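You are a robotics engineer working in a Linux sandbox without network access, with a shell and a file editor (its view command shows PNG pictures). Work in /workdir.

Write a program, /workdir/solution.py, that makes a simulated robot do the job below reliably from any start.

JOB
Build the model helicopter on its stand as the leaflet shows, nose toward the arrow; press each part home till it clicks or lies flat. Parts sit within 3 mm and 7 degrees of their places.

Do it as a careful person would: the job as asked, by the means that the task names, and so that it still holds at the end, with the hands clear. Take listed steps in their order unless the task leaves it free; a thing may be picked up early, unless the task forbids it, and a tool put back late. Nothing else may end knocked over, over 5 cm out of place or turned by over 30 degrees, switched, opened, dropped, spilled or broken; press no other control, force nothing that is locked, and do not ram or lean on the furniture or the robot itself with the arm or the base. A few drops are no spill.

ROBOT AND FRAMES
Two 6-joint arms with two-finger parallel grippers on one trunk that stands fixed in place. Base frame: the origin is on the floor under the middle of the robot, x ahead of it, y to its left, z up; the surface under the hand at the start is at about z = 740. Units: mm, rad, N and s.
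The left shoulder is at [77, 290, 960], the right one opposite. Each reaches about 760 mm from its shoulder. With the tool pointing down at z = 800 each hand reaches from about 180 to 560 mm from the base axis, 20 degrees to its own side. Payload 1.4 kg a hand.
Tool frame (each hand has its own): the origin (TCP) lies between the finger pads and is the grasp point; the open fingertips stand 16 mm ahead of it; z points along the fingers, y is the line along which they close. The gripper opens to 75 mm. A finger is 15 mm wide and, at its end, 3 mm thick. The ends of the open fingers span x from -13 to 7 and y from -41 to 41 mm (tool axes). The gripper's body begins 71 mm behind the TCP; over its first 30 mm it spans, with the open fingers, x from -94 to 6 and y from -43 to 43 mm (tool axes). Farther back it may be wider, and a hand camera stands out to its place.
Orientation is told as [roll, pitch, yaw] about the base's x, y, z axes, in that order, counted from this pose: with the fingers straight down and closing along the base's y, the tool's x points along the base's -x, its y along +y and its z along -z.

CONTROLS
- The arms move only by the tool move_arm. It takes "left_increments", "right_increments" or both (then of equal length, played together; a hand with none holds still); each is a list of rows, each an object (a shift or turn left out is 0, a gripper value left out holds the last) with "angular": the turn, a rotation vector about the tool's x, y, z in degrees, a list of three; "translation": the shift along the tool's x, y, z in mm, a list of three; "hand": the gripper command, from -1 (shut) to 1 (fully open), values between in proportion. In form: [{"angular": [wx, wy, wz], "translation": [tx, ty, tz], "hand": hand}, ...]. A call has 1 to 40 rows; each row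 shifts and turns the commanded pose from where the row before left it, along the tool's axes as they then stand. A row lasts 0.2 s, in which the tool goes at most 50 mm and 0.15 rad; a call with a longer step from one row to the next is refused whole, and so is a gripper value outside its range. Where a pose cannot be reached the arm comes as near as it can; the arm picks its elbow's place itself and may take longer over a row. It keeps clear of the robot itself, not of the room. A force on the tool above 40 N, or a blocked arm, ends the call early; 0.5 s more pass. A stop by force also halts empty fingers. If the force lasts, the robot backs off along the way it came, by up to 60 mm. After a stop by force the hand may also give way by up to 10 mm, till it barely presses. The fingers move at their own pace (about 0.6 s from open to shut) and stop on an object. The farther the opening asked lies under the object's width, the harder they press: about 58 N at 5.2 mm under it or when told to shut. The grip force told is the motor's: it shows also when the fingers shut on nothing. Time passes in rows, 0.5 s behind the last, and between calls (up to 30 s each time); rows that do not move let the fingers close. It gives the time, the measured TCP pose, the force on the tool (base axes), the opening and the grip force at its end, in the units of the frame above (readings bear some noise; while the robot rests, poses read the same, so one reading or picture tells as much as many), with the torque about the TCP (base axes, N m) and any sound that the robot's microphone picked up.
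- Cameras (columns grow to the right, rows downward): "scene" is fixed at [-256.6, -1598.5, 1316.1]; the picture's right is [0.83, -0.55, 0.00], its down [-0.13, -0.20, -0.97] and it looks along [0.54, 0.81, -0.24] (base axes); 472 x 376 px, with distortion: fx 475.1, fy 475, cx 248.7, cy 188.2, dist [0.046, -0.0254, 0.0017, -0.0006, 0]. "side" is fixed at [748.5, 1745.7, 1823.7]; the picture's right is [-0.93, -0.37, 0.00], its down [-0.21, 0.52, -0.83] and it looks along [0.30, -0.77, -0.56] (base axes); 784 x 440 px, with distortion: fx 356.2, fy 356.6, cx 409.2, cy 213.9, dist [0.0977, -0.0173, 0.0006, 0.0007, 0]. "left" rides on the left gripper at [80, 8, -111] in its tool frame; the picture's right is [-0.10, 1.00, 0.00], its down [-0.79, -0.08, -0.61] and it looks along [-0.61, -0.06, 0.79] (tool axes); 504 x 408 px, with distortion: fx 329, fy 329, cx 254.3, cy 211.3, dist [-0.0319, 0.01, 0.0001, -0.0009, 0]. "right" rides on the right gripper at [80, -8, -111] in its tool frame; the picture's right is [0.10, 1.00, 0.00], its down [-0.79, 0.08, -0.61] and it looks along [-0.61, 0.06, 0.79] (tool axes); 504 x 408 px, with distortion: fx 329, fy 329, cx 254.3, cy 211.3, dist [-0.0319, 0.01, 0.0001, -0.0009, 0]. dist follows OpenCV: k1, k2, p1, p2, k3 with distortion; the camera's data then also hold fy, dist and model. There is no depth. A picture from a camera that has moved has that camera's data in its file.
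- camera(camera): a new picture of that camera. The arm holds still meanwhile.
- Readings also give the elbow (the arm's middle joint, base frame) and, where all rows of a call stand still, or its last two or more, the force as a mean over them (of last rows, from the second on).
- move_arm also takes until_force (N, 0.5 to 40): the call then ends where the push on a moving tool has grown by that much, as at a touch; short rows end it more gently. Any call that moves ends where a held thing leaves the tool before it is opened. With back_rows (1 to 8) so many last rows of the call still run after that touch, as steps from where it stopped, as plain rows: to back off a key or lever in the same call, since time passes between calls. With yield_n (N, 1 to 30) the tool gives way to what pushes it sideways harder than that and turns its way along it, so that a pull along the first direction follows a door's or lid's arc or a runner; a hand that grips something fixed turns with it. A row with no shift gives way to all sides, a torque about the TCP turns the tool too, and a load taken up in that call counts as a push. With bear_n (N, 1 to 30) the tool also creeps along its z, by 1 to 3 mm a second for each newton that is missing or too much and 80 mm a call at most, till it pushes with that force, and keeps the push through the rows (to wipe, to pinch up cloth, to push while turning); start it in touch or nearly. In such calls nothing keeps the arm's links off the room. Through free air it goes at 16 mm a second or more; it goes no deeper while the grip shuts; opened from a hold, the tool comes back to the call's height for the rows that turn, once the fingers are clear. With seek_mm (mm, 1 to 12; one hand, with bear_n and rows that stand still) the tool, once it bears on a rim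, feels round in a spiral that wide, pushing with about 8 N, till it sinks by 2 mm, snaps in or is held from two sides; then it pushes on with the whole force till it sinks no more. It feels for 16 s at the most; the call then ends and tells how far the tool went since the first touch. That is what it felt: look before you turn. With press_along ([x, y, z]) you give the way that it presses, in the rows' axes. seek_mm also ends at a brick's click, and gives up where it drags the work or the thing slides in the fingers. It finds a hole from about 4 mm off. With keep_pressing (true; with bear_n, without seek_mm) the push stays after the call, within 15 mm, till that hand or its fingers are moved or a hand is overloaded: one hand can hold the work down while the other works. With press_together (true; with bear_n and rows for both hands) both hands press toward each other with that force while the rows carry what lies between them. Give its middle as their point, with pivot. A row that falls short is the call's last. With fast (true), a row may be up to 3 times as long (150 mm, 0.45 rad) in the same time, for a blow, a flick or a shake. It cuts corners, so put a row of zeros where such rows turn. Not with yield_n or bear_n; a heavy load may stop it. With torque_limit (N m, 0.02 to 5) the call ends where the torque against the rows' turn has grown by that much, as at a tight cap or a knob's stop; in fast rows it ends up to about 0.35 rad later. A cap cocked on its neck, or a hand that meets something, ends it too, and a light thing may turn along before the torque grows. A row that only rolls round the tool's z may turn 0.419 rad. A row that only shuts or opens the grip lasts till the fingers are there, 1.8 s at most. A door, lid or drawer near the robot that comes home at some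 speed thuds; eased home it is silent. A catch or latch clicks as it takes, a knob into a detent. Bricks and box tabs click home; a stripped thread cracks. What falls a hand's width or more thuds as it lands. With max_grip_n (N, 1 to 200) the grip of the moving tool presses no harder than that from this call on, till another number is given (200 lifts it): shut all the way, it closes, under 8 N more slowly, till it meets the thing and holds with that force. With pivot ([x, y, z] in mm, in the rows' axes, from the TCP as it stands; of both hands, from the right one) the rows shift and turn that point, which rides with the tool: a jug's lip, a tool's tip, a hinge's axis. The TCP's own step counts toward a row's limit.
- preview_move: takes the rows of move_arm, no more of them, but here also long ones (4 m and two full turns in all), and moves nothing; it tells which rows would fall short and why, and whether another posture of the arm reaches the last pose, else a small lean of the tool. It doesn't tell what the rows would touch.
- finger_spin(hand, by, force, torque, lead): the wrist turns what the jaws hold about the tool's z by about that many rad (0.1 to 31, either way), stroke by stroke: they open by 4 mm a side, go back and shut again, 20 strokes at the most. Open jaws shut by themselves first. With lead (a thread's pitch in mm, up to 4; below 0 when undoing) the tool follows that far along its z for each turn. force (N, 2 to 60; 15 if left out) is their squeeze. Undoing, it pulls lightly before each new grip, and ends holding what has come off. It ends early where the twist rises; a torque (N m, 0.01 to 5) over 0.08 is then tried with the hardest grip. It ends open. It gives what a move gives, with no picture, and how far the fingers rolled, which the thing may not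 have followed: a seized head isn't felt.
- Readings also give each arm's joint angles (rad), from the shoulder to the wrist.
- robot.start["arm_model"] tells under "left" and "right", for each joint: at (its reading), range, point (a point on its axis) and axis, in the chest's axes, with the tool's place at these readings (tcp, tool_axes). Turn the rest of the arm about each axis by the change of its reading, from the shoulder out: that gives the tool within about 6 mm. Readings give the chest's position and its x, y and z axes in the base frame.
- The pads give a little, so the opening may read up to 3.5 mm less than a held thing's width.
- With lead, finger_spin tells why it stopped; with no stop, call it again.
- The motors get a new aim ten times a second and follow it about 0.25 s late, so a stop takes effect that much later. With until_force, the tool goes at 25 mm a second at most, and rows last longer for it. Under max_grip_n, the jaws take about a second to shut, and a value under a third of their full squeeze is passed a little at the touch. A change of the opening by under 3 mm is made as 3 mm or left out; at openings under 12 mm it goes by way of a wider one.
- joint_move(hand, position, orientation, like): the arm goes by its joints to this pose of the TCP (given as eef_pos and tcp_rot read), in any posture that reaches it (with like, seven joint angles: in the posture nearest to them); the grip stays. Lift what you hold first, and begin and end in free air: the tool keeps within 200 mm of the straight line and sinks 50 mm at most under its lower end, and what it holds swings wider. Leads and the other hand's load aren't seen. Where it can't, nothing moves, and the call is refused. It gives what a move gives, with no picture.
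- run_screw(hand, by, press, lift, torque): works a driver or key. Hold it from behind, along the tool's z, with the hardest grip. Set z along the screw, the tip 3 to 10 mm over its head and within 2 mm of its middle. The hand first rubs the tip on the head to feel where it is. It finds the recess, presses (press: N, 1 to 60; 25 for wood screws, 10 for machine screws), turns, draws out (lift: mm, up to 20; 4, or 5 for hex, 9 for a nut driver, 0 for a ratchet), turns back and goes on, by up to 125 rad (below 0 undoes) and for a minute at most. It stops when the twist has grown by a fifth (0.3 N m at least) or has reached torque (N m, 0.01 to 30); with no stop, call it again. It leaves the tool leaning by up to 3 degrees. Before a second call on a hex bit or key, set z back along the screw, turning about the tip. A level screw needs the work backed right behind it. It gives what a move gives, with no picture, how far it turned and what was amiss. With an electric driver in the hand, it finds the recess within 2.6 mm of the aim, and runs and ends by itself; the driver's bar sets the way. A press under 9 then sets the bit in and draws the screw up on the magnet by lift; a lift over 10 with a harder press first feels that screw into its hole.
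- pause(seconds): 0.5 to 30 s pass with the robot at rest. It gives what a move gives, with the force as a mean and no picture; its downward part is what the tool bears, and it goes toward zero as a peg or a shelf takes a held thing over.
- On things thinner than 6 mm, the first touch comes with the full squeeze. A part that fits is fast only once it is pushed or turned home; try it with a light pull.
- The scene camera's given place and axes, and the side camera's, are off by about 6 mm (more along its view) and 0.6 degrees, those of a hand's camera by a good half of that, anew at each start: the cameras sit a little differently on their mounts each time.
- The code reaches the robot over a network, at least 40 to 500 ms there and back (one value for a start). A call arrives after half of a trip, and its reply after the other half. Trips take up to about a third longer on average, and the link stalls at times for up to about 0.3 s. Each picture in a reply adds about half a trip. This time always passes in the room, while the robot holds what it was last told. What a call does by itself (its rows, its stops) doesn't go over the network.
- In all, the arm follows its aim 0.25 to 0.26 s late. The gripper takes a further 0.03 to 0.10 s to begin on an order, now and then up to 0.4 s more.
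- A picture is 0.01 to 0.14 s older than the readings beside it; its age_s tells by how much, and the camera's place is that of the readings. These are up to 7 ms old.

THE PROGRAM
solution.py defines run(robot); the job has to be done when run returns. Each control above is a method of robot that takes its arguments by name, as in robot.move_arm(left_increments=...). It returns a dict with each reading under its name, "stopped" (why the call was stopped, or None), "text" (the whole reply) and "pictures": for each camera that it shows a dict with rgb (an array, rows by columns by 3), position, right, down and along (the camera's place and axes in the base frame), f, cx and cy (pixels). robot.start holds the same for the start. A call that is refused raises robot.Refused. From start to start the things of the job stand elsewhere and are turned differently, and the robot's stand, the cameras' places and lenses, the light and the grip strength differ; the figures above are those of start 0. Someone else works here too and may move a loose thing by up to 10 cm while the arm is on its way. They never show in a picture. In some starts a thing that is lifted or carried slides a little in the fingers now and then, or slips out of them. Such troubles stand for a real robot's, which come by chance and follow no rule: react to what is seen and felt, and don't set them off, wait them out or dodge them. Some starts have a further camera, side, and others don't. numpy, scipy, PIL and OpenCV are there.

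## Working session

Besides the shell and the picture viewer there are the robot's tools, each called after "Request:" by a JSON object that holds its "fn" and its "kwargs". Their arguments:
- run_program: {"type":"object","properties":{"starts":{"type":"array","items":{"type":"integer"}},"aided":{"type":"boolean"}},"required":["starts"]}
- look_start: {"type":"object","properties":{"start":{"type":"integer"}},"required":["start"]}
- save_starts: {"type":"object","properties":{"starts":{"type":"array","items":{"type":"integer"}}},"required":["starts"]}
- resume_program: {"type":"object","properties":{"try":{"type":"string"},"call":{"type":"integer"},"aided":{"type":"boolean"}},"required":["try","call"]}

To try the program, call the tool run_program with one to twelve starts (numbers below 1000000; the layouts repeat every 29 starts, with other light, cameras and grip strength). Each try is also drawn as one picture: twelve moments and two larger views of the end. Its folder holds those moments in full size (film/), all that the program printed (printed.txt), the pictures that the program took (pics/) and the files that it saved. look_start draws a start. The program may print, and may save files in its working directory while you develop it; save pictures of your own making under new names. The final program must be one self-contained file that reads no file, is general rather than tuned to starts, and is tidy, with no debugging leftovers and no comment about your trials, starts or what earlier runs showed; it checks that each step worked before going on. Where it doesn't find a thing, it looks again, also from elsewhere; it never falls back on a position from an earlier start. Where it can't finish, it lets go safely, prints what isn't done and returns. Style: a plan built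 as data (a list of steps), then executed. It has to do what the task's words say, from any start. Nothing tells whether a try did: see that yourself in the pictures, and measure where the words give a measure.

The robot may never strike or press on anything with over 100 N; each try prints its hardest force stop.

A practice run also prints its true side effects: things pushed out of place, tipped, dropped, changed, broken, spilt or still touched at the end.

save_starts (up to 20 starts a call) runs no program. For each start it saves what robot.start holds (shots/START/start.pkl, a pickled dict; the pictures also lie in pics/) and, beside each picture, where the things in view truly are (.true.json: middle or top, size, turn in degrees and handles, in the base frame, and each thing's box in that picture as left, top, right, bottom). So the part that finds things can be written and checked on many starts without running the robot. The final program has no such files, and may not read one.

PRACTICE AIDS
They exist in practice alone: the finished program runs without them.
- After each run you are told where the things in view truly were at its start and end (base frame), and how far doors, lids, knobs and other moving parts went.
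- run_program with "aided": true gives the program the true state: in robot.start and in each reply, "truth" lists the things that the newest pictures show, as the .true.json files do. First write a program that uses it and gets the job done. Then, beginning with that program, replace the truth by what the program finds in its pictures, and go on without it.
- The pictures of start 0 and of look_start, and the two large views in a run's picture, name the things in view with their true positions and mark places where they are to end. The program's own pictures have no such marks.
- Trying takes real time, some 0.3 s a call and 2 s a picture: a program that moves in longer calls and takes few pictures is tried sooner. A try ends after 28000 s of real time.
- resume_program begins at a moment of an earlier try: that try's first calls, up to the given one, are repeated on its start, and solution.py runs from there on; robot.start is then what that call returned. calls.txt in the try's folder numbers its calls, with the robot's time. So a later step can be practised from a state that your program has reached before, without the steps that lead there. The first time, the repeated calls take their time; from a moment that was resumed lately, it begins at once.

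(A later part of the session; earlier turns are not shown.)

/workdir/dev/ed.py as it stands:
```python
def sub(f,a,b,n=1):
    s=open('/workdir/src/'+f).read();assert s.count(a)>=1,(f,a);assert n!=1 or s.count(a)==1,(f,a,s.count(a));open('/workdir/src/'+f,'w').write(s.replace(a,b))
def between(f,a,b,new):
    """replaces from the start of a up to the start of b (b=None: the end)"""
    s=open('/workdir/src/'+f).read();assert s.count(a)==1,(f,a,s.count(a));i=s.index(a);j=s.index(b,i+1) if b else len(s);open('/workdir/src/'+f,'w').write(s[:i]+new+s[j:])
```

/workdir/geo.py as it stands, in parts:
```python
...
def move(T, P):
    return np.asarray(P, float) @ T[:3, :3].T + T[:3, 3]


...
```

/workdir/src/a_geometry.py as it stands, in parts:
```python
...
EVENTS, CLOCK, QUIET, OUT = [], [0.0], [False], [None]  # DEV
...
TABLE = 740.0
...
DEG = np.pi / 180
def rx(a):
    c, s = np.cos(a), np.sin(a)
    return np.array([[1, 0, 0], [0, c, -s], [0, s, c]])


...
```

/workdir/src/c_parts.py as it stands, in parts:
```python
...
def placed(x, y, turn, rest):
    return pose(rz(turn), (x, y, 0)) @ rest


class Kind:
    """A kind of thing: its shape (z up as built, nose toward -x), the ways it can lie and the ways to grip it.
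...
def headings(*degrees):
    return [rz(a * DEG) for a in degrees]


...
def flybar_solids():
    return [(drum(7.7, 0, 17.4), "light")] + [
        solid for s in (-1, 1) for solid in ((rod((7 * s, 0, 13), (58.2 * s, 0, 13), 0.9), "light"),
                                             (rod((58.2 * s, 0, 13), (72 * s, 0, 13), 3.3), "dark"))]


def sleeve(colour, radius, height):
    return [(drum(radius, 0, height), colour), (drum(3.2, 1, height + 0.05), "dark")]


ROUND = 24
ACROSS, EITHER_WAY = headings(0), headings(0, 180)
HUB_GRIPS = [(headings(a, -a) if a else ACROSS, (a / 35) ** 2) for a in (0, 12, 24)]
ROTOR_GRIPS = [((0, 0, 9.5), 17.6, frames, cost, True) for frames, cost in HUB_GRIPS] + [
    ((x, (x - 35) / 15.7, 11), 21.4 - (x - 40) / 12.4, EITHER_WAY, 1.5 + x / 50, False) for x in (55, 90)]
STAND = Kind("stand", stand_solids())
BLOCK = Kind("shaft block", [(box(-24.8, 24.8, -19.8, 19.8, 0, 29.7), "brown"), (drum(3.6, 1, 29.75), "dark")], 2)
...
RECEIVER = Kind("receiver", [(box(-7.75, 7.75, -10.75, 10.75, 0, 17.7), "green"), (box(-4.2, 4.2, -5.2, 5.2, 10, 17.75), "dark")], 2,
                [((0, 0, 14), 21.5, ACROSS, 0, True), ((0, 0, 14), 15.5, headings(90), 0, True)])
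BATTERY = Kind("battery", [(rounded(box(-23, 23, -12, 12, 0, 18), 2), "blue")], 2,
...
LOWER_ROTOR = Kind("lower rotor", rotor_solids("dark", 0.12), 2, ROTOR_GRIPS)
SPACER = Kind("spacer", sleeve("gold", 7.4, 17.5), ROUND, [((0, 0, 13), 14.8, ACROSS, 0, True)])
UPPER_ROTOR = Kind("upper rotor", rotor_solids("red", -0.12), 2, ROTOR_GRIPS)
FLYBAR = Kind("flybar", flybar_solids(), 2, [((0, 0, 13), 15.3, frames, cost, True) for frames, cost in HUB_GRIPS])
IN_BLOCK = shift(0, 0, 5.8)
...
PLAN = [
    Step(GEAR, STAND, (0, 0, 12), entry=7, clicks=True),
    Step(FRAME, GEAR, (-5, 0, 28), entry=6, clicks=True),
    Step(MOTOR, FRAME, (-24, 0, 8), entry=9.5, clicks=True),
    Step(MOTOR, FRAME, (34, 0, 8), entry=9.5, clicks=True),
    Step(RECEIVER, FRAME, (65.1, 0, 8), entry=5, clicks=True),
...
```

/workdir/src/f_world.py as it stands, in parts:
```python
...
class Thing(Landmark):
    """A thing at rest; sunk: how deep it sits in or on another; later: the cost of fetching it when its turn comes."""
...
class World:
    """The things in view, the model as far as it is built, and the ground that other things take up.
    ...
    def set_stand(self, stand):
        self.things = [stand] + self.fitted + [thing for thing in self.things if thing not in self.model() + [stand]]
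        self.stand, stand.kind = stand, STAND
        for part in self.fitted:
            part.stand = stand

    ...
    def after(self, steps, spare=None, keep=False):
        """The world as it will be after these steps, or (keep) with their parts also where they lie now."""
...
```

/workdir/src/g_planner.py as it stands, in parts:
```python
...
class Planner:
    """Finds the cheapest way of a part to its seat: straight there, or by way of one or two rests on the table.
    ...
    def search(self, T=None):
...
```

View /workdir/v/a.png

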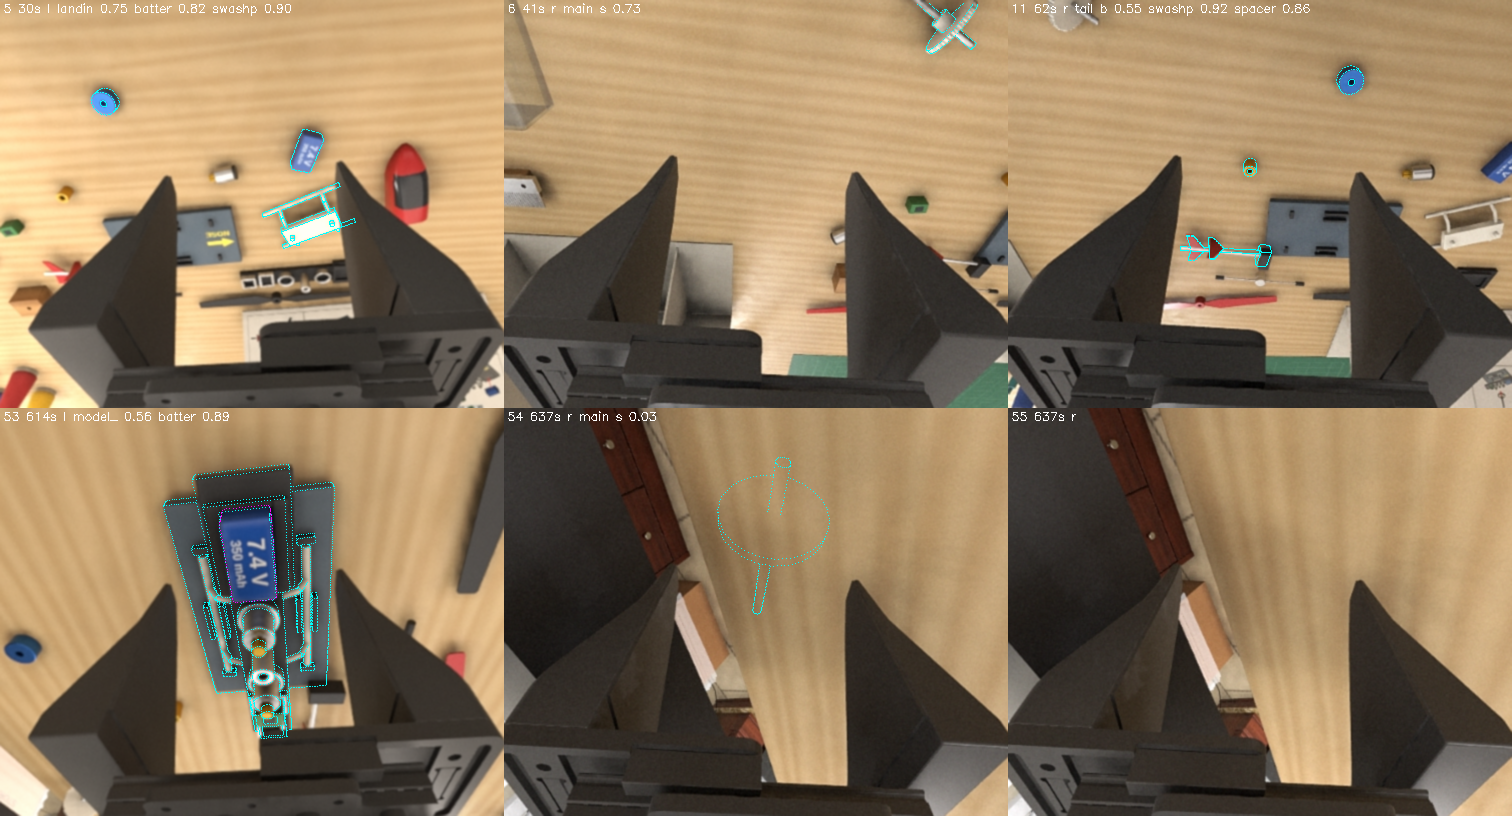

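```bash
cd /workdir && export OMP_NUM_THREADS=1; cat > dev/tumble.py <<'E'
import sys,time
sys.path.insert(0,'/workdir/dev')
from plantest import *
QUIET[0]=True
dice=np.random.default_rng(1)
for i,st in enumerate(PLAN):
    if i==3 or i==12 or (sys.argv[1:] and not any(a in st.kind.name for a in sys.argv[1:])): continue
    w=World();w.set_stand(Thing(STAND,placed(460,-20,-90*DEG,STAND.rests[0][0])));w=w.after(PLAN[:i])
    for r,(rest,per) in enumerate(st.kind.any_rests):
        out=[];t=time.time()
        for x,y in ((420,-300),(330,230),(540,280)):
            p=Thing(st.kind,placed(x,y,dice.uniform(0,6.3),rest));w.things.append(p)
            c,m=Planner(w,st,p).search(p.T);w.things.remove(p);out.append('%.0f(%d)'%(c,len(m)//2))
        print('%-13s'%st.kind.name,r,'up',rest[2,:3].round(2),'top %.0f'%(move(rest,st.kind.shape.vertices)[:,2].max()-TABLE),*out,'%.0fs'%(time.time()-t),flush=True)
E
(python dev/tumble.py gear frame motor receiver battery shaft > v/t1.txt &  python dev/tumble.py canopy tail swash rotor spacer flybar > v/t2.txt; wait); cat v/t1.txt v/t2.txt
```

```text
landing gear  0 up [0. 0. 1.] top 33 4(1) 4(1) 4(1) 0s
landing gear  1 up [ 0.   0.4 -0.9] top 46 inf(0) inf(0) inf(0) 0s
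landing gear  2 up [-0.  0. -1.] top 33 inf(0) inf(0) inf(0) 1s
frame         0 up [0. 0. 1.] top 36 6(1) 6(1) 6(1) 0s
frame         1 up [-0.   0.9 -0.5] top 48 19(3) 62(3) 22(3) 7s
frame         2 up [-0.  -0.9 -0.5] top 48 17(2) 18(2) 17(2) 5s
frame         3 up [-0.1  1.   0. ] top 50 18(3) 14(2) 13(2) 3s
frame         4 up [-0.1 -1.   0. ] top 50 10(1) 10(1) 14(2) 1s
frame         5 up [ 0.2  0.  -1. ] top 61 inf(0) inf(0) inf(0) 5s
frame         6 up [ 0.2  0.4 -0.9] top 58 inf(0) inf(0) inf(0) 5s
frame         7 up [ 0.2 -0.4 -0.9] top 58 inf(0) inf(0) inf(0) 3s
motor         0 up [-1.  0.  0.] top 18 11(1) 10(1) 13(2) 2s
motor         1 up [0. 0. 1.] top 35 5(1) 5(1) 5(1) 3s
motor         2 up [-0.  0. -1.] top 35 14(2) 14(2) 14(2) 2s
receiver      0 up [0. 0. 1.] top 18 5(1) 9(1) 9(1) 0s
receiver      1 up [1. 0. 0.] top 16 21(1) 20(2) 20(2) 1s
receiver      2 up [-0.  0. -1.] top 18 inf(0) inf(0) inf(0) 0s
receiver      3 up [-0. -1.  0.] top 22 19(1) 18(2) 16(3) 1s
battery       0 up [0. 0. 1.] top 18 7(1) 5(1) 5(1) 0s
battery       1 up [-0.  0. -1.] top 18 inf(0) inf(0) inf(0) 0s
battery       2 up [0. 1. 0.] top 24 21(1) 12(2) 12(2) 1s
battery       3 up [1. 0. 0.] top 46 11(2) 8(1) 11(1) 1s
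main shaft    0 up [-1.   0.  -0.3] top 46 12(1) 10(1) 13(1) 4s
main shaft    1 up [ 0.5 -0.6  0.6] top 73 5(1) 7(1) 9(1) 3s
main shaft    2 up [0. 0. 1.] top 107 5(1) 5(1) 5(1) 2s
canopy        0 up [0. 0. 1.] top 43 6(1) 5(1) 5(1) 0s
canopy        1 up [ 0.5  0.  -0.9] top 58 inf(0) inf(0) inf(0) 1s
canopy        2 up [-1.  0.  0.] top 93 12(2) 9(1) 6(1) 1s
tail boom     0 up [0. 0. 1.] top 50 4(1) 8(2) 8(2) 3s
tail boom     1 up [0.1 1.  0. ] top 41 14(2) 13(2) 20(3) 4s
tail boom     2 up [ 0.1 -1.   0. ] top 41 12(2) 13(2) 12(2) 4s
tail boom     3 up [0.  0.9 0.4] top 37 11(2) 11(2) 11(2) 4s
tail boom     4 up [-0.  -0.9  0.4] top 37 11(2) 11(2) 11(2) 4s
tail boom     5 up [ 0.1 -0.7 -0.7] top 37 20(3) 20(3) 19(3) 4s
tail boom     6 up [ 0.1  0.7 -0.7] top 37 20(3) 20(3) 20(3) 4s
tail boom     7 up [ 0.2  0.  -1. ] top 50 26(3) 21(3) 26(3) 14s
tail boom     8 up [1. 0. 0.] top 130 14(2) 14(2) 14(2) 8s
swashplate    0 up [0. 0. 1.] top 12 5(1) 5(1) 5(1) 0s
swashplate    1 up [-0.  0. -1.] top 12 inf(0) inf(0) inf(0) 0s
swashplate    2 up [ 0.9 -0.4 -0. ] top 25 15(1) 7(1) 7(1) 0s
lower rotor   0 up [0. 0. 1.] top 14 5(1) 7(1) 7(1) 0s
lower rotor   1 up [-0.  0. -1.] top 14 inf(0) inf(0) inf(0) 0s
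lower rotor   2 up [ 0.  -1.   0.2] top 23 inf(0) inf(0) inf(0) 0s
spacer        0 up [0. 0. 1.] top 18 5(1) 5(1) 5(1) 0s
spacer        1 up [ 0.4  0.9 -0. ] top 15 inf(0) inf(0) inf(0) 0s
spacer        2 up [-0.  0. -1.] top 18 inf(0) inf(0) inf(0) 0s
flybar        0 up [0. 0. 1.] top 17 5(1) 5(1) 5(1) 0s
flybar        1 up [-0.  0. -1.] top 17 inf(0) inf(0) inf(0) 0s
flybar        2 up [ 0.1  1.  -0. ] top 15 inf(0) inf(0) inf(0) 0s
flybar        3 up [ 0.1 -0.7 -0.7] top 23 inf(0) inf(0) inf(0) 0s
```

```bash
cd /workdir && export OMP_NUM_THREADS=1; python - <<'E'
import sys;sys.path.insert(0,'dev')
from ed import *
sub('c_parts.py','''ROTOR_GRIPS = [((0, 0, 9.5), 17.6, frames, cost, True) for frames, cost in HUB_GRIPS] + [
    ((x, (x - 35) / 15.7, 11), 21.4 - (x - 40) / 12.4, EITHER_WAY, 1.5 + x / 50, False) for x in (55, 90)]
''','''ROTOR_GRIPS = [((0, 0, 9.5), 17.6, frames, cost, True) for frames, cost in HUB_GRIPS]
''')
sub('c_parts.py','''                [((0, 0, 14), 21.5, ACROSS, 0, True), ((0, 0, 14), 15.5, headings(90), 0, True)])''',
'''                [((x, 0, 14), 21.5, ACROSS, abs(x) / 2, True) for x in (0, -4, 4)] + [
                    ((0, 0, z), 15.5, headings(90), 0, z > 9) for z in (14, 4)])''')
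sub('c_parts.py','''SPACER = Kind("spacer", sleeve("gold", 7.4, 17.5), ROUND, [((0, 0, 13), 14.8, ACROSS, 0, True)])''',
'''SPACER = Kind("spacer", sleeve("gold", 7.4, 17.5), ROUND, [((x, 0, 13), 14.8, ACROSS, abs(x), True) for x in (0, -2.5, 2.5)])''')
sub('c_parts.py','''FLYBAR = Kind("flybar", flybar_solids(), 2, [((0, 0, 13), 15.3, frames, cost, True) for frames, cost in HUB_GRIPS])''',
'''FLYBAR = Kind("flybar", flybar_solids(), 2, [((0, 0, 13), 15.3, frames, cost, True) for frames, cost in HUB_GRIPS] + [
    ((24, 0, 13) + 1.5 * roll[:, 2], 1.8, [roll @ A for A in EITHER_WAY], 3, False) for roll in (rx(64 * DEG), rx(-64 * DEG))])''')
E
(python dev/tumble.py receiver > v/t1.txt &  python dev/tumble.py spacer flybar > v/t2.txt; wait); cat v/t1.txt v/t2.txt
```

```text
receiver      0 up [0. 0. 1.] top 18 5(1) 9(1) 9(1) 0s
receiver      1 up [1. 0. 0.] top 16 10(1) 10(1) 15(2) 1s
receiver      2 up [-0.  0. -1.] top 18 17(3) 17(3) 17(3) 2s
receiver      3 up [-0. -1.  0.] top 22 11(2) 15(2) 15(2) 1s
spacer        0 up [0. 0. 1.] top 18 5(1) 5(1) 5(1) 1s
spacer        1 up [ 0.4  0.9 -0. ] top 15 11(1) 17(1) 21(1) 1s
spacer        2 up [-0.  0. -1.] top 18 inf(0) inf(0) inf(0) 0s
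flybar        0 up [0. 0. 1.] top 17 5(1) 5(1) 7(1) 0s
flybar        1 up [-0.  0. -1.] top 17 inf(0) inf(0) inf(0) 0s
flybar        2 up [ 0.1  1.  -0. ] top 15 inf(0) 15(2) inf(0) 1s
flybar        3 up [ 0.1 -0.7 -0.7] top 23 inf(0) inf(0) inf(0) 0s
```

```bash
cd /workdir && ls && wc -l src/*.py
```

```text
an.py
ba.py
build.py
cal0.py
cal_left.npy
cal_right.npy
dev
e1.py
e2.py
e3.py
e4.py
e5.py
e6.py
e7.py
geo.py
info.pkl
kin.py
mdl.py
old
ortho.py
ov.py
pics
runs
shots
solution.py
src
start0
state.pkl
tl.py
v
xlib.py
   242 src/a_geometry.py
    70 src/b_arm.py
   220 src/c_parts.py
   251 src/d_vision.py
    98 src/e_calibration.py
   133 src/f_world.py
   225 src/g_planner.py
   252 src/h_sight.py
   248 src/i_hand.py
   112 src/j_fitting.py
   404 src/k_job.py
    33 src/z_dev.py
  2288 total
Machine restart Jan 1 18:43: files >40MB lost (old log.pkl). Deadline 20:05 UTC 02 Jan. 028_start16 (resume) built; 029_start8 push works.
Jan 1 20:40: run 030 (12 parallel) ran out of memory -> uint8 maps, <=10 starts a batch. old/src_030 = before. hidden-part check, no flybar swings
```

```bash
cd /workdir && cat src/k_job.py
```

```text
from j_fitting import *
# ---------------------------------------------------------------- looking round

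# Tool poses from which the left hand overlooks its half of the table: x, y, z, heading and lean; the right one mirrors them.
OVERLOOKS = [(240, 130, 980, 0, 0), (390, 110, 970, 0, 0), (490, 110, 950, -10, 12), (435, 375, 950, 10, 18),
             (390, 430, 970, 0, 0), (240, 440, 980, 0, 0)]
PATCHES = [(330, 100), (510, 100), (690, 100), (690, 340), (510, 380), (330, 380)]
SEARCH_ORDER = [[FRAME], [GEAR], [CANOPY], [UPPER_ROTOR], [LOWER_ROTOR], [BLOCK, BLOCK_WITH_SHAFT], [SHAFT], [TAIL],
                [BATTERY], [FLYBAR], [MOTOR], [MOTOR], [RECEIVER], [SWASHPLATE], [SPACER]]


def most_unlike(postures, first, count):
    """So many postures that differ as much as they can, beginning at a share of the list."""
    chosen = postures[int(first * len(postures)):][:1]
    while len(chosen) < min(count, len(postures)):
        chosen.append(max(postures, key=lambda q: norm(np.array(chosen) - q).min()))
    return chosen


class Scout:
    """Moves the hands' cameras about to find things."""

    def __init__(self, robot):
        self.world, self.dice = World(), np.random.default_rng(0)
        self.cal, self.sight = self.world.cal, Sight(self.world)
        self.hands = {side: Hand(robot, side, self.world) for side in SIDE}

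    def use(self, side):
        """One hand at work, with the other out of its way."""
        for hand in self.hands.values():
            if hand.side != side:
                hand.park()
        return self.hands[side]

    def sides(self):
        """The two sides, first that of the hand which is at work."""
        return sorted(SIDE, key=lambda side: self.hands[side].parked)

    def visit(self, hand, postures, openings=repeat(75)):
        """Pictures from those of these postures that the hand can get to."""
        for q, opening in zip(postures, openings):
            if hand.gap(q, opening) > 12:
                try:
                    self.use(hand.side).travel(self.cal.tool(hand.side, q), opening)
                except Trouble:
                    log("cannot visit")  # DEV
                    continue
                yield hand.picture()

    def overlook(self, hand, places):
        s = SIDE[hand.side]
        tools = [pose(rz(s * heading * DEG) @ ry(-lean * DEG) @ FINGERS_DOWN, (x, s * y, z)) for x, y, z, heading, lean in places]
        return list(self.visit(hand, map(hand.posture, tools)))

    def viewpoints(self, hand, point, distances):
        """Postures from which the hand's camera has a point in plain view, the steepest views first."""
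        mount, toward = self.cal.mount(hand.side), point - shoulder(hand.side)
        sight = mount[:3, :3] @ (0, -0.25, 0.97)
        tools = []
        for lean, heading, distance in product((-10, -25, 5, -40, 20, 35, 50), np.arange(-100, 101, 20), distances):
            R = rz(np.arctan2(toward[1], toward[0]) + heading * DEG) @ ry(-lean * DEG) @ FINGERS_DOWN
            tools.append(pose(R, point - R @ (mount[:3, 3] + distance * sight)))
        tools = np.array(tools)
        points = hull_points(tools, 75.0)
        good = points[..., 2].min(1) > self.world.safe_height - 5
        good &= self.world.crowding(points) + self.world.strain(hand.side, tools) < 1.2
        return [q for q in self.cal.reading(hand.side, tools[good])[0] if hand.gap(q, 75) > 20]

    def circle(self, hand, point, distances=(200, 260)):
        """Two pictures of a point from different sides."""
        postures = self.viewpoints(hand, point, distances)
        return self.visit(hand, most_unlike(postures[:len(postures) // 2 + 2], self.dice.random(), 2))

    def views(self, hand, point):
        """A picture from where the hand is, then others of a point, as far as they are asked for."""
        yield hand.picture()
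        yield from self.circle(hand, point)

    def calibrate(self, hand):
        """Looks at the stand from many sides, and at the fingers at several openings."""
        postures = self.viewpoints(hand, self.world.stand.T[:3, 3], (260, 320))
        if len(postures) < 15:
            postures += self.viewpoints(hand, self.world.stand.T[:3, 3], (370, 420))
        for picture in self.visit(hand, sorted(most_unlike(postures, 0.3, 6), key=lambda q: q[5]), (75, 50, 26, 12, 50, 75)):
            self.sight.learn_mount(picture)
            self.sight.measure(picture, self.world.stand)

    def survey(self):
        """Finds the stand, learns the arms' errors on it, and finds the parts."""
        pictures = []
        for hand in self.hands.values():
            own = self.overlook(hand, OVERLOOKS[::-1])
            hand.table = table_colour([picture.rgb for picture in own])
            for picture in own:
                picture.table = hand.table
            self.sight.learn_mount(own[0])
            if not self.world.stand:
                self.sight.find_model(own)
            pictures += own
        if not self.world.stand and not self.look_round(self.sight.find_model):
            raise Trouble("the stand is nowhere to be seen")
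        self.sight.map_ground(pictures, 115)
        for side in self.sides():
            self.calibrate(self.hands[side])
        for kinds in SEARCH_ORDER:
            if kinds != [SHAFT] or not self.world.loose(SHAFT):
                self.sight.find(kinds, pictures)
        self.sight.map_ground(pictures, 35)
        self.world.safe_height = TABLE + 65

    def look_round(self, finds):
        """Looks over the whole table, then at each patch of it, till a search of the pictures succeeds."""
        pictures = []
        for side in self.sides():
            pictures += self.overlook(self.hands[side], OVERLOOKS)
            if finds(pictures):
                return True
        return any(finds(list(self.circle(self.hands[side], np.array([x, SIDE[side] * y, TABLE]), (260, 320))))
                   for side, (x, y) in product(self.sides(), PATCHES))

    def look_near(self, hand, kind, point):
        """Looks for a part near a point, from ever more sides; gives it if it is found."""
        pictures = []
        for picture in self.views(hand, np.r_[point[:2], TABLE]):
            pictures.append(picture)
            found = self.sight.find([kind], pictures, point, 130, tumbled=True, least=0.55 - 0.1 * len(pictures))
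            if found:
                return found

    def confirm(self, hand, part):
        """Where the hand sees a loose part, or None if that is not near its place; then it is looked for nearby."""
        before = part.T
        for picture in self.views(hand, move(before, part.kind.shape.middle)):
            if self.sight.shows(picture, part):
                break
            log("hidden")  # DEV
        seen = self.sight.locate(picture, part)
        if seen is not None and part.kind.alike(before, seen):
            return part.kind.nearest(seen, before)
        log("not there")  # DEV
        self.world.things.remove(part)
        found = self.sight.find([part.kind], [picture], before[:3, 3], 130, tumbled=True)
        if found and part.kind.alike(before, found.T):
            self.world.things[-1] = part
            return part.kind.nearest(found.T, before)
        self.world.illusions.append(part)
        if not found:
            self.look_near(hand, part.kind, before[:3, 3])


# ---------------------------------------------------------------- the job

class Builder(Scout):
    """Carries out the steps of the plan."""

    def __init__(self, robot):
        super().__init__(robot)
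        self.early_moves_left, self.refits_left = dict.fromkeys(PLAN, 4), dict.fromkeys(PLAN, 2)
        self.sought_in_vain, self.unchecked = set(), []

    def holder(self):
        return next((hand for hand in self.hands.values() if hand.held), None)

    def approach(self, side, part, tool):
        """Goes over a tool pose at a part and looks; gives how the part's place is to be corrected, or None."""
        hand, before, above = self.use(side), part.T, backed(tool, HOVER)
        hand.travel(above, hand.widest(above) or 25)
        seen = self.confirm(hand, part)
        if seen is not None and norm(hand.miss(above)) > 15:
            hand.travel(above, hand.widest(above) or 25)
        return None if seen is None else seen @ inv(before)

    def push(self, part, push):
        hand, correction = self.hands[push.side], self.approach(push.side, part, push.tool)
        if correction is not None:
            hand.open(0)
            if hand.reach(correction @ push.tool):
                hand.line(correction @ push.end, 8 if part.kind in SPINNING else 4, until_force=12)
            log("pushed", hand.miss(correction @ push.end), hand.stopped)  # DEV
            hand.retreat()
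            self.world.things.remove(part)
            self.look_near(hand, part.kind, push.after[:3, 3])

    def take(self, step, part, pick):
        hand, correction = self.hands[pick.side], self.approach(pick.side, part, pick.tool)
        if correction is None:
            return
        pick.tool, pick.part = correction @ pick.tool, correction @ pick.part
        hand.open(pick.opening)
        if hand.reach(pick.tool):
            hand.shut()
            log("shut", hand.miss(pick.tool), "width", hand.opening, pick.width, hand.force)  # DEV
            hand.held = self.sight.measure_grip(hand.picture(), step, part, pick)
        if hand.held:
            self.world.things.remove(part)
            hand.line(lifted(hand.T, max(HOVER, part.sunk + 18)))
        else:
            log("missed", hand.miss(pick.tool), hand.opening, hand.force)  # DEV
            self.world.mishaps.append((part.kind, pick.grip))
            self.world.illusions.append(part)
            hand.open(pick.opening)
            hand.retreat()
            self.confirm(hand, part)

    def carry(self, hand, T):
        """Brings the held part to a tool pose; gives a picture from there if the part still sits about as it did."""
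        held, before, pictures = hand.held, hand.held.grip, []
        for goal in (hand.beside(T), T):
            self.use(hand.side).travel(goal)
            if hand.opening < held.width - 4.5:
                raise Dropped("the fingers are empty")
            pictures.append(hand.picture())
        self.sight.follow_grip(pictures[1].shared_with(pictures[0]), held)
        change = held.kind.offset(inv(before), inv(held.grip))
        return pictures[1] if norm(change[:3]) < 6 * DEG and norm(change[3:]) < 5 else None

    def leave(self, pick):
        """Puts the held part down on the table."""
        hand = self.hands[pick.side]
        if self.carry(hand, lifted(pick.tool, 20)):
            self.set_down(hand, pick.part)

    def set_down(self, hand, T):
        held, part, tool = hand.held, Thing(hand.held.kind, T), T @ hand.held.grip
        hand.line(lifted(tool, 9))
        hand.lower(tool, -9)
        hand.relax()
        log("set down", hand.miss(tool), hand.stopped, hand.force)  # DEV
        hand.release(TAKE_MARGIN)
        self.world.things.append(part)
        hand.retreat()
        if self.confirm(hand, part) is None:
            self.world.mishaps.append((held.kind, held.planned))

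    def put_back(self):
        """Puts the held part down where it was taken from."""
        hand = self.holder()
        held = hand.held
        self.world.mishaps.append((held.kind, held.planned))
        self.use(hand.side).travel(lifted(held.origin @ held.grip, HOVER + 10))
        self.set_down(hand, held.origin)

    def seat(self, step, pick):
        """Makes one try at putting the held part into its seat; after three, it has to be taken anew."""
        hand, world = self.hands[pick.side], self.world
        held, picture = hand.held, self.carry(hand, lifted(pick.tool, step.entry + 12))
        if not picture:
            return
        model = self.sight.fit_model(picture)
        if model.quality < GOOD_FIT and not held.stand_checked:
            log("stand?")  # DEV
            held.stand_checked = True
            self.look_round(self.sight.find_model)
            return
        seat = step.kind.nearest(self.sight.seat(picture, model, step), pick.part)
        if norm((seat - pick.part)[:3, 3]) > 10 and norm((seat - world.seat(step))[:3, 3]) < 8:
            return
        fitting = Fitting(hand, step, seat)
        try:
            if not fitting.complete(reach=2.5 + 1.5 * held.tries):
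                fitting.withdraw()
                held.tries += 1
                self.unchecked = [part for part in world.fitted if part.kind is step.covers and fitting.pressed]
                if held.tries == 3 or self.unchecked:
                    world.mishaps.append((step.kind, held.planned))
                    held.fits = False
                return
        except Dropped:
            log("DROPPED at the seat")  # DEV
        hand.release(LEAVE_MARGIN)
        hand.retreat()
        part = world.build(step)
        if not (step.clicks and world.clicks > fitting.clicks):
            self.inspect(hand, part)
        else: self.sight.misplacement(hand.picture(), part)  # DEV

    def inspect(self, hand, part):
        """Looks at a fitted part that has not clicked; one that is missing or sits badly counts as loose again."""
        world, step = self.world, part.step
        offsets = (self.sight.misplacement(picture, part) for picture in self.views(hand, move(part.T, part.kind.shape.middle)))
        offset = next((offset for offset in offsets if offset is not None), None)
        if offset is None:
            log("missing")  # DEV
            world.unbuild(part)
        elif (step.clicks or offset[5] > 3.5 or norm(offset[:3]) > 5.5 * DEG) and self.refits_left[step]:
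            log("refit")  # DEV
            self.refits_left[step] -= 1
            world.unbuild(part)
            world.things.append(Thing(step.kind, part.T @ twist(offset), sunk=max(1, step.entry - offset[5])))

    def take_stock(self):
        """Checks fitted parts that may have been disturbed, and looks for parts that are lost."""
        world = self.world
        while self.unchecked:
            self.inspect(self.hands[self.sides()[0]], self.unchecked.pop())
        for kind in world.missing():
            needed_now = kind is world.todo()[0].kind and not world.loose(kind)
            if needed_now or kind not in self.sought_in_vain:
                log("search", kind.name)  # DEV
                if not self.look_round(lambda pictures: self.sight.find([kind], pictures, tumbled=True)):
                    self.sought_in_vain.add(kind)
                    if needed_now:
                        raise Trouble("the %s is nowhere to be seen" % kind.name)

    def early_moves(self):
        """The later steps' parts that the growing model would shut in, each with the cost and the moves that fetch it in time."""
        world, todo = self.world, self.world.todo()
        for i, step in enumerate(todo[1:], 1):
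            if not self.early_moves_left[step] or any(other.kind is step.kind for other in todo[i + 1:]):
                continue
            for part in world.loose(step.kind):
                if part.later is None:
                    part.later = Planner(world.after(todo[:i], part), step, part).solve()[0]
                if part.later > 15:
                    cost, moves = Planner(world, step, part).solve()
                    if cost < part.later - 1.5 and (cost < 17 or i == 1
                                                    or cost < Planner(world.after(todo[:1], part), step, part).solve()[0] - 0.3):
                        yield cost, moves, step, part

    def next_moves(self):
        """What to do next: a step, its loose part if none is held, and the moves that bring that to its seat."""
        if self.holder():
            held = self.holder().held
            return held.step, None, Planner(self.world, held.step, held=held).solve()[1]
        self.take_stock()
        step, ways = self.world.todo()[0], list(self.early_moves())
        ways = ways or [(*Planner(self.world, step, part).solve(), step, part) for part in self.world.loose(step.kind)]
        _, moves, chosen, part = min(ways, key=lambda way: way[0])
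        self.early_moves_left[chosen] -= chosen is not step
        return chosen, part, moves

    def act(self, step, part, moves):
        """Makes the first of the moves."""
        log("==", step.kind.name, describe(moves))  # DEV
        if not moves and not part:
            self.put_back()
        elif not moves:
            self.world.things.remove(part)
            self.world.illusions.append(part)
            raise Trouble("no way was found to bring the %s to its place" % step.kind.name)
        elif isinstance(moves[0], Push):
            self.push(part, moves[0])
        elif part:
            self.take(step, part, moves[0])
        elif moves[0].station.seat:
            self.seat(step, moves[0])
        else:
            self.leave(moves[0])

    def do(self, step):
        """Works till the step's part is home."""
        troubles = 0
        for _ in range(40):
            if step in self.world.done():
                return
            checkpoint(self)  # DEV
            try:
                self.act(*self.next_moves())
            except Dropped:
                log("DROPPED")  # DEV
                hand = self.holder()
                held, hand.held = hand.held, None
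                self.look_near(hand, held.kind, (hand.T @ inv(held.grip))[:3, 3])
            except Trouble as trouble:
                log("TROUBLE", trouble)  # DEV
                troubles += 1
                if troubles > 4:
                    raise
        raise Trouble("the %s would not go into its place" % step.kind.name)

    def stand_clear(self):
        """Puts down what is still held and parks both hands."""
        for action in [self.put_back] * bool(self.holder()) + [self.hands[side].park for side in self.sides()]:
            try:
                action()
            except (Trouble, Dropped) as trouble:
                print("While standing clear:", trouble)

    def undone(self):
        """What is still to be done, in words."""
        loose = self.world.clicks < sum(step.clicks for step in self.world.done())
        return ["fit the " + step.kind.name for step in self.world.todo()] + ["press home a part that has not clicked"] * loose


def describe(moves):  # DEV
    lean = lambda T: '%+d' % (np.degrees(np.arccos(min(1, -T[2, 2]))) * (-1 if T[2, 0] > 0 else 1)) + ('/t%d' % np.degrees(np.arcsin(T[2, 1])) if abs(T[2, 1]) > .05 else '')  # DEV
    return ' '.join('PUSH:' + a.side[0] + lean(a.tool) + '@%d' % norm((a.end - a.tool)[:3, 3]) if isinstance(a, Push) else a.side[0] + lean(a.tool) + ('s%d' % (a.skew / DEG) if a.skew else '') + 'w%d' % a.width for a in moves)  # DEV


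def run(robot):
    robot, Builder = Counter(robot), begin  # DEV
    builder = Builder(robot)
    try:
        builder.survey()
        for step in PLAN:
            if PLAN.index(step) >= STEPS: break  # DEV
            builder.do(step)
    except Trouble as trouble:
        print("Stopped:", trouble)
    except Exception:  # DEV
        import traceback; traceback.print_exc(file=__import__("sys").stdout)  # DEV
    builder.stand_clear()
    print("Not done: " + "; ".join(builder.undone()) if builder.undone() else "The helicopter is built.")
    finish()  # DEV
```

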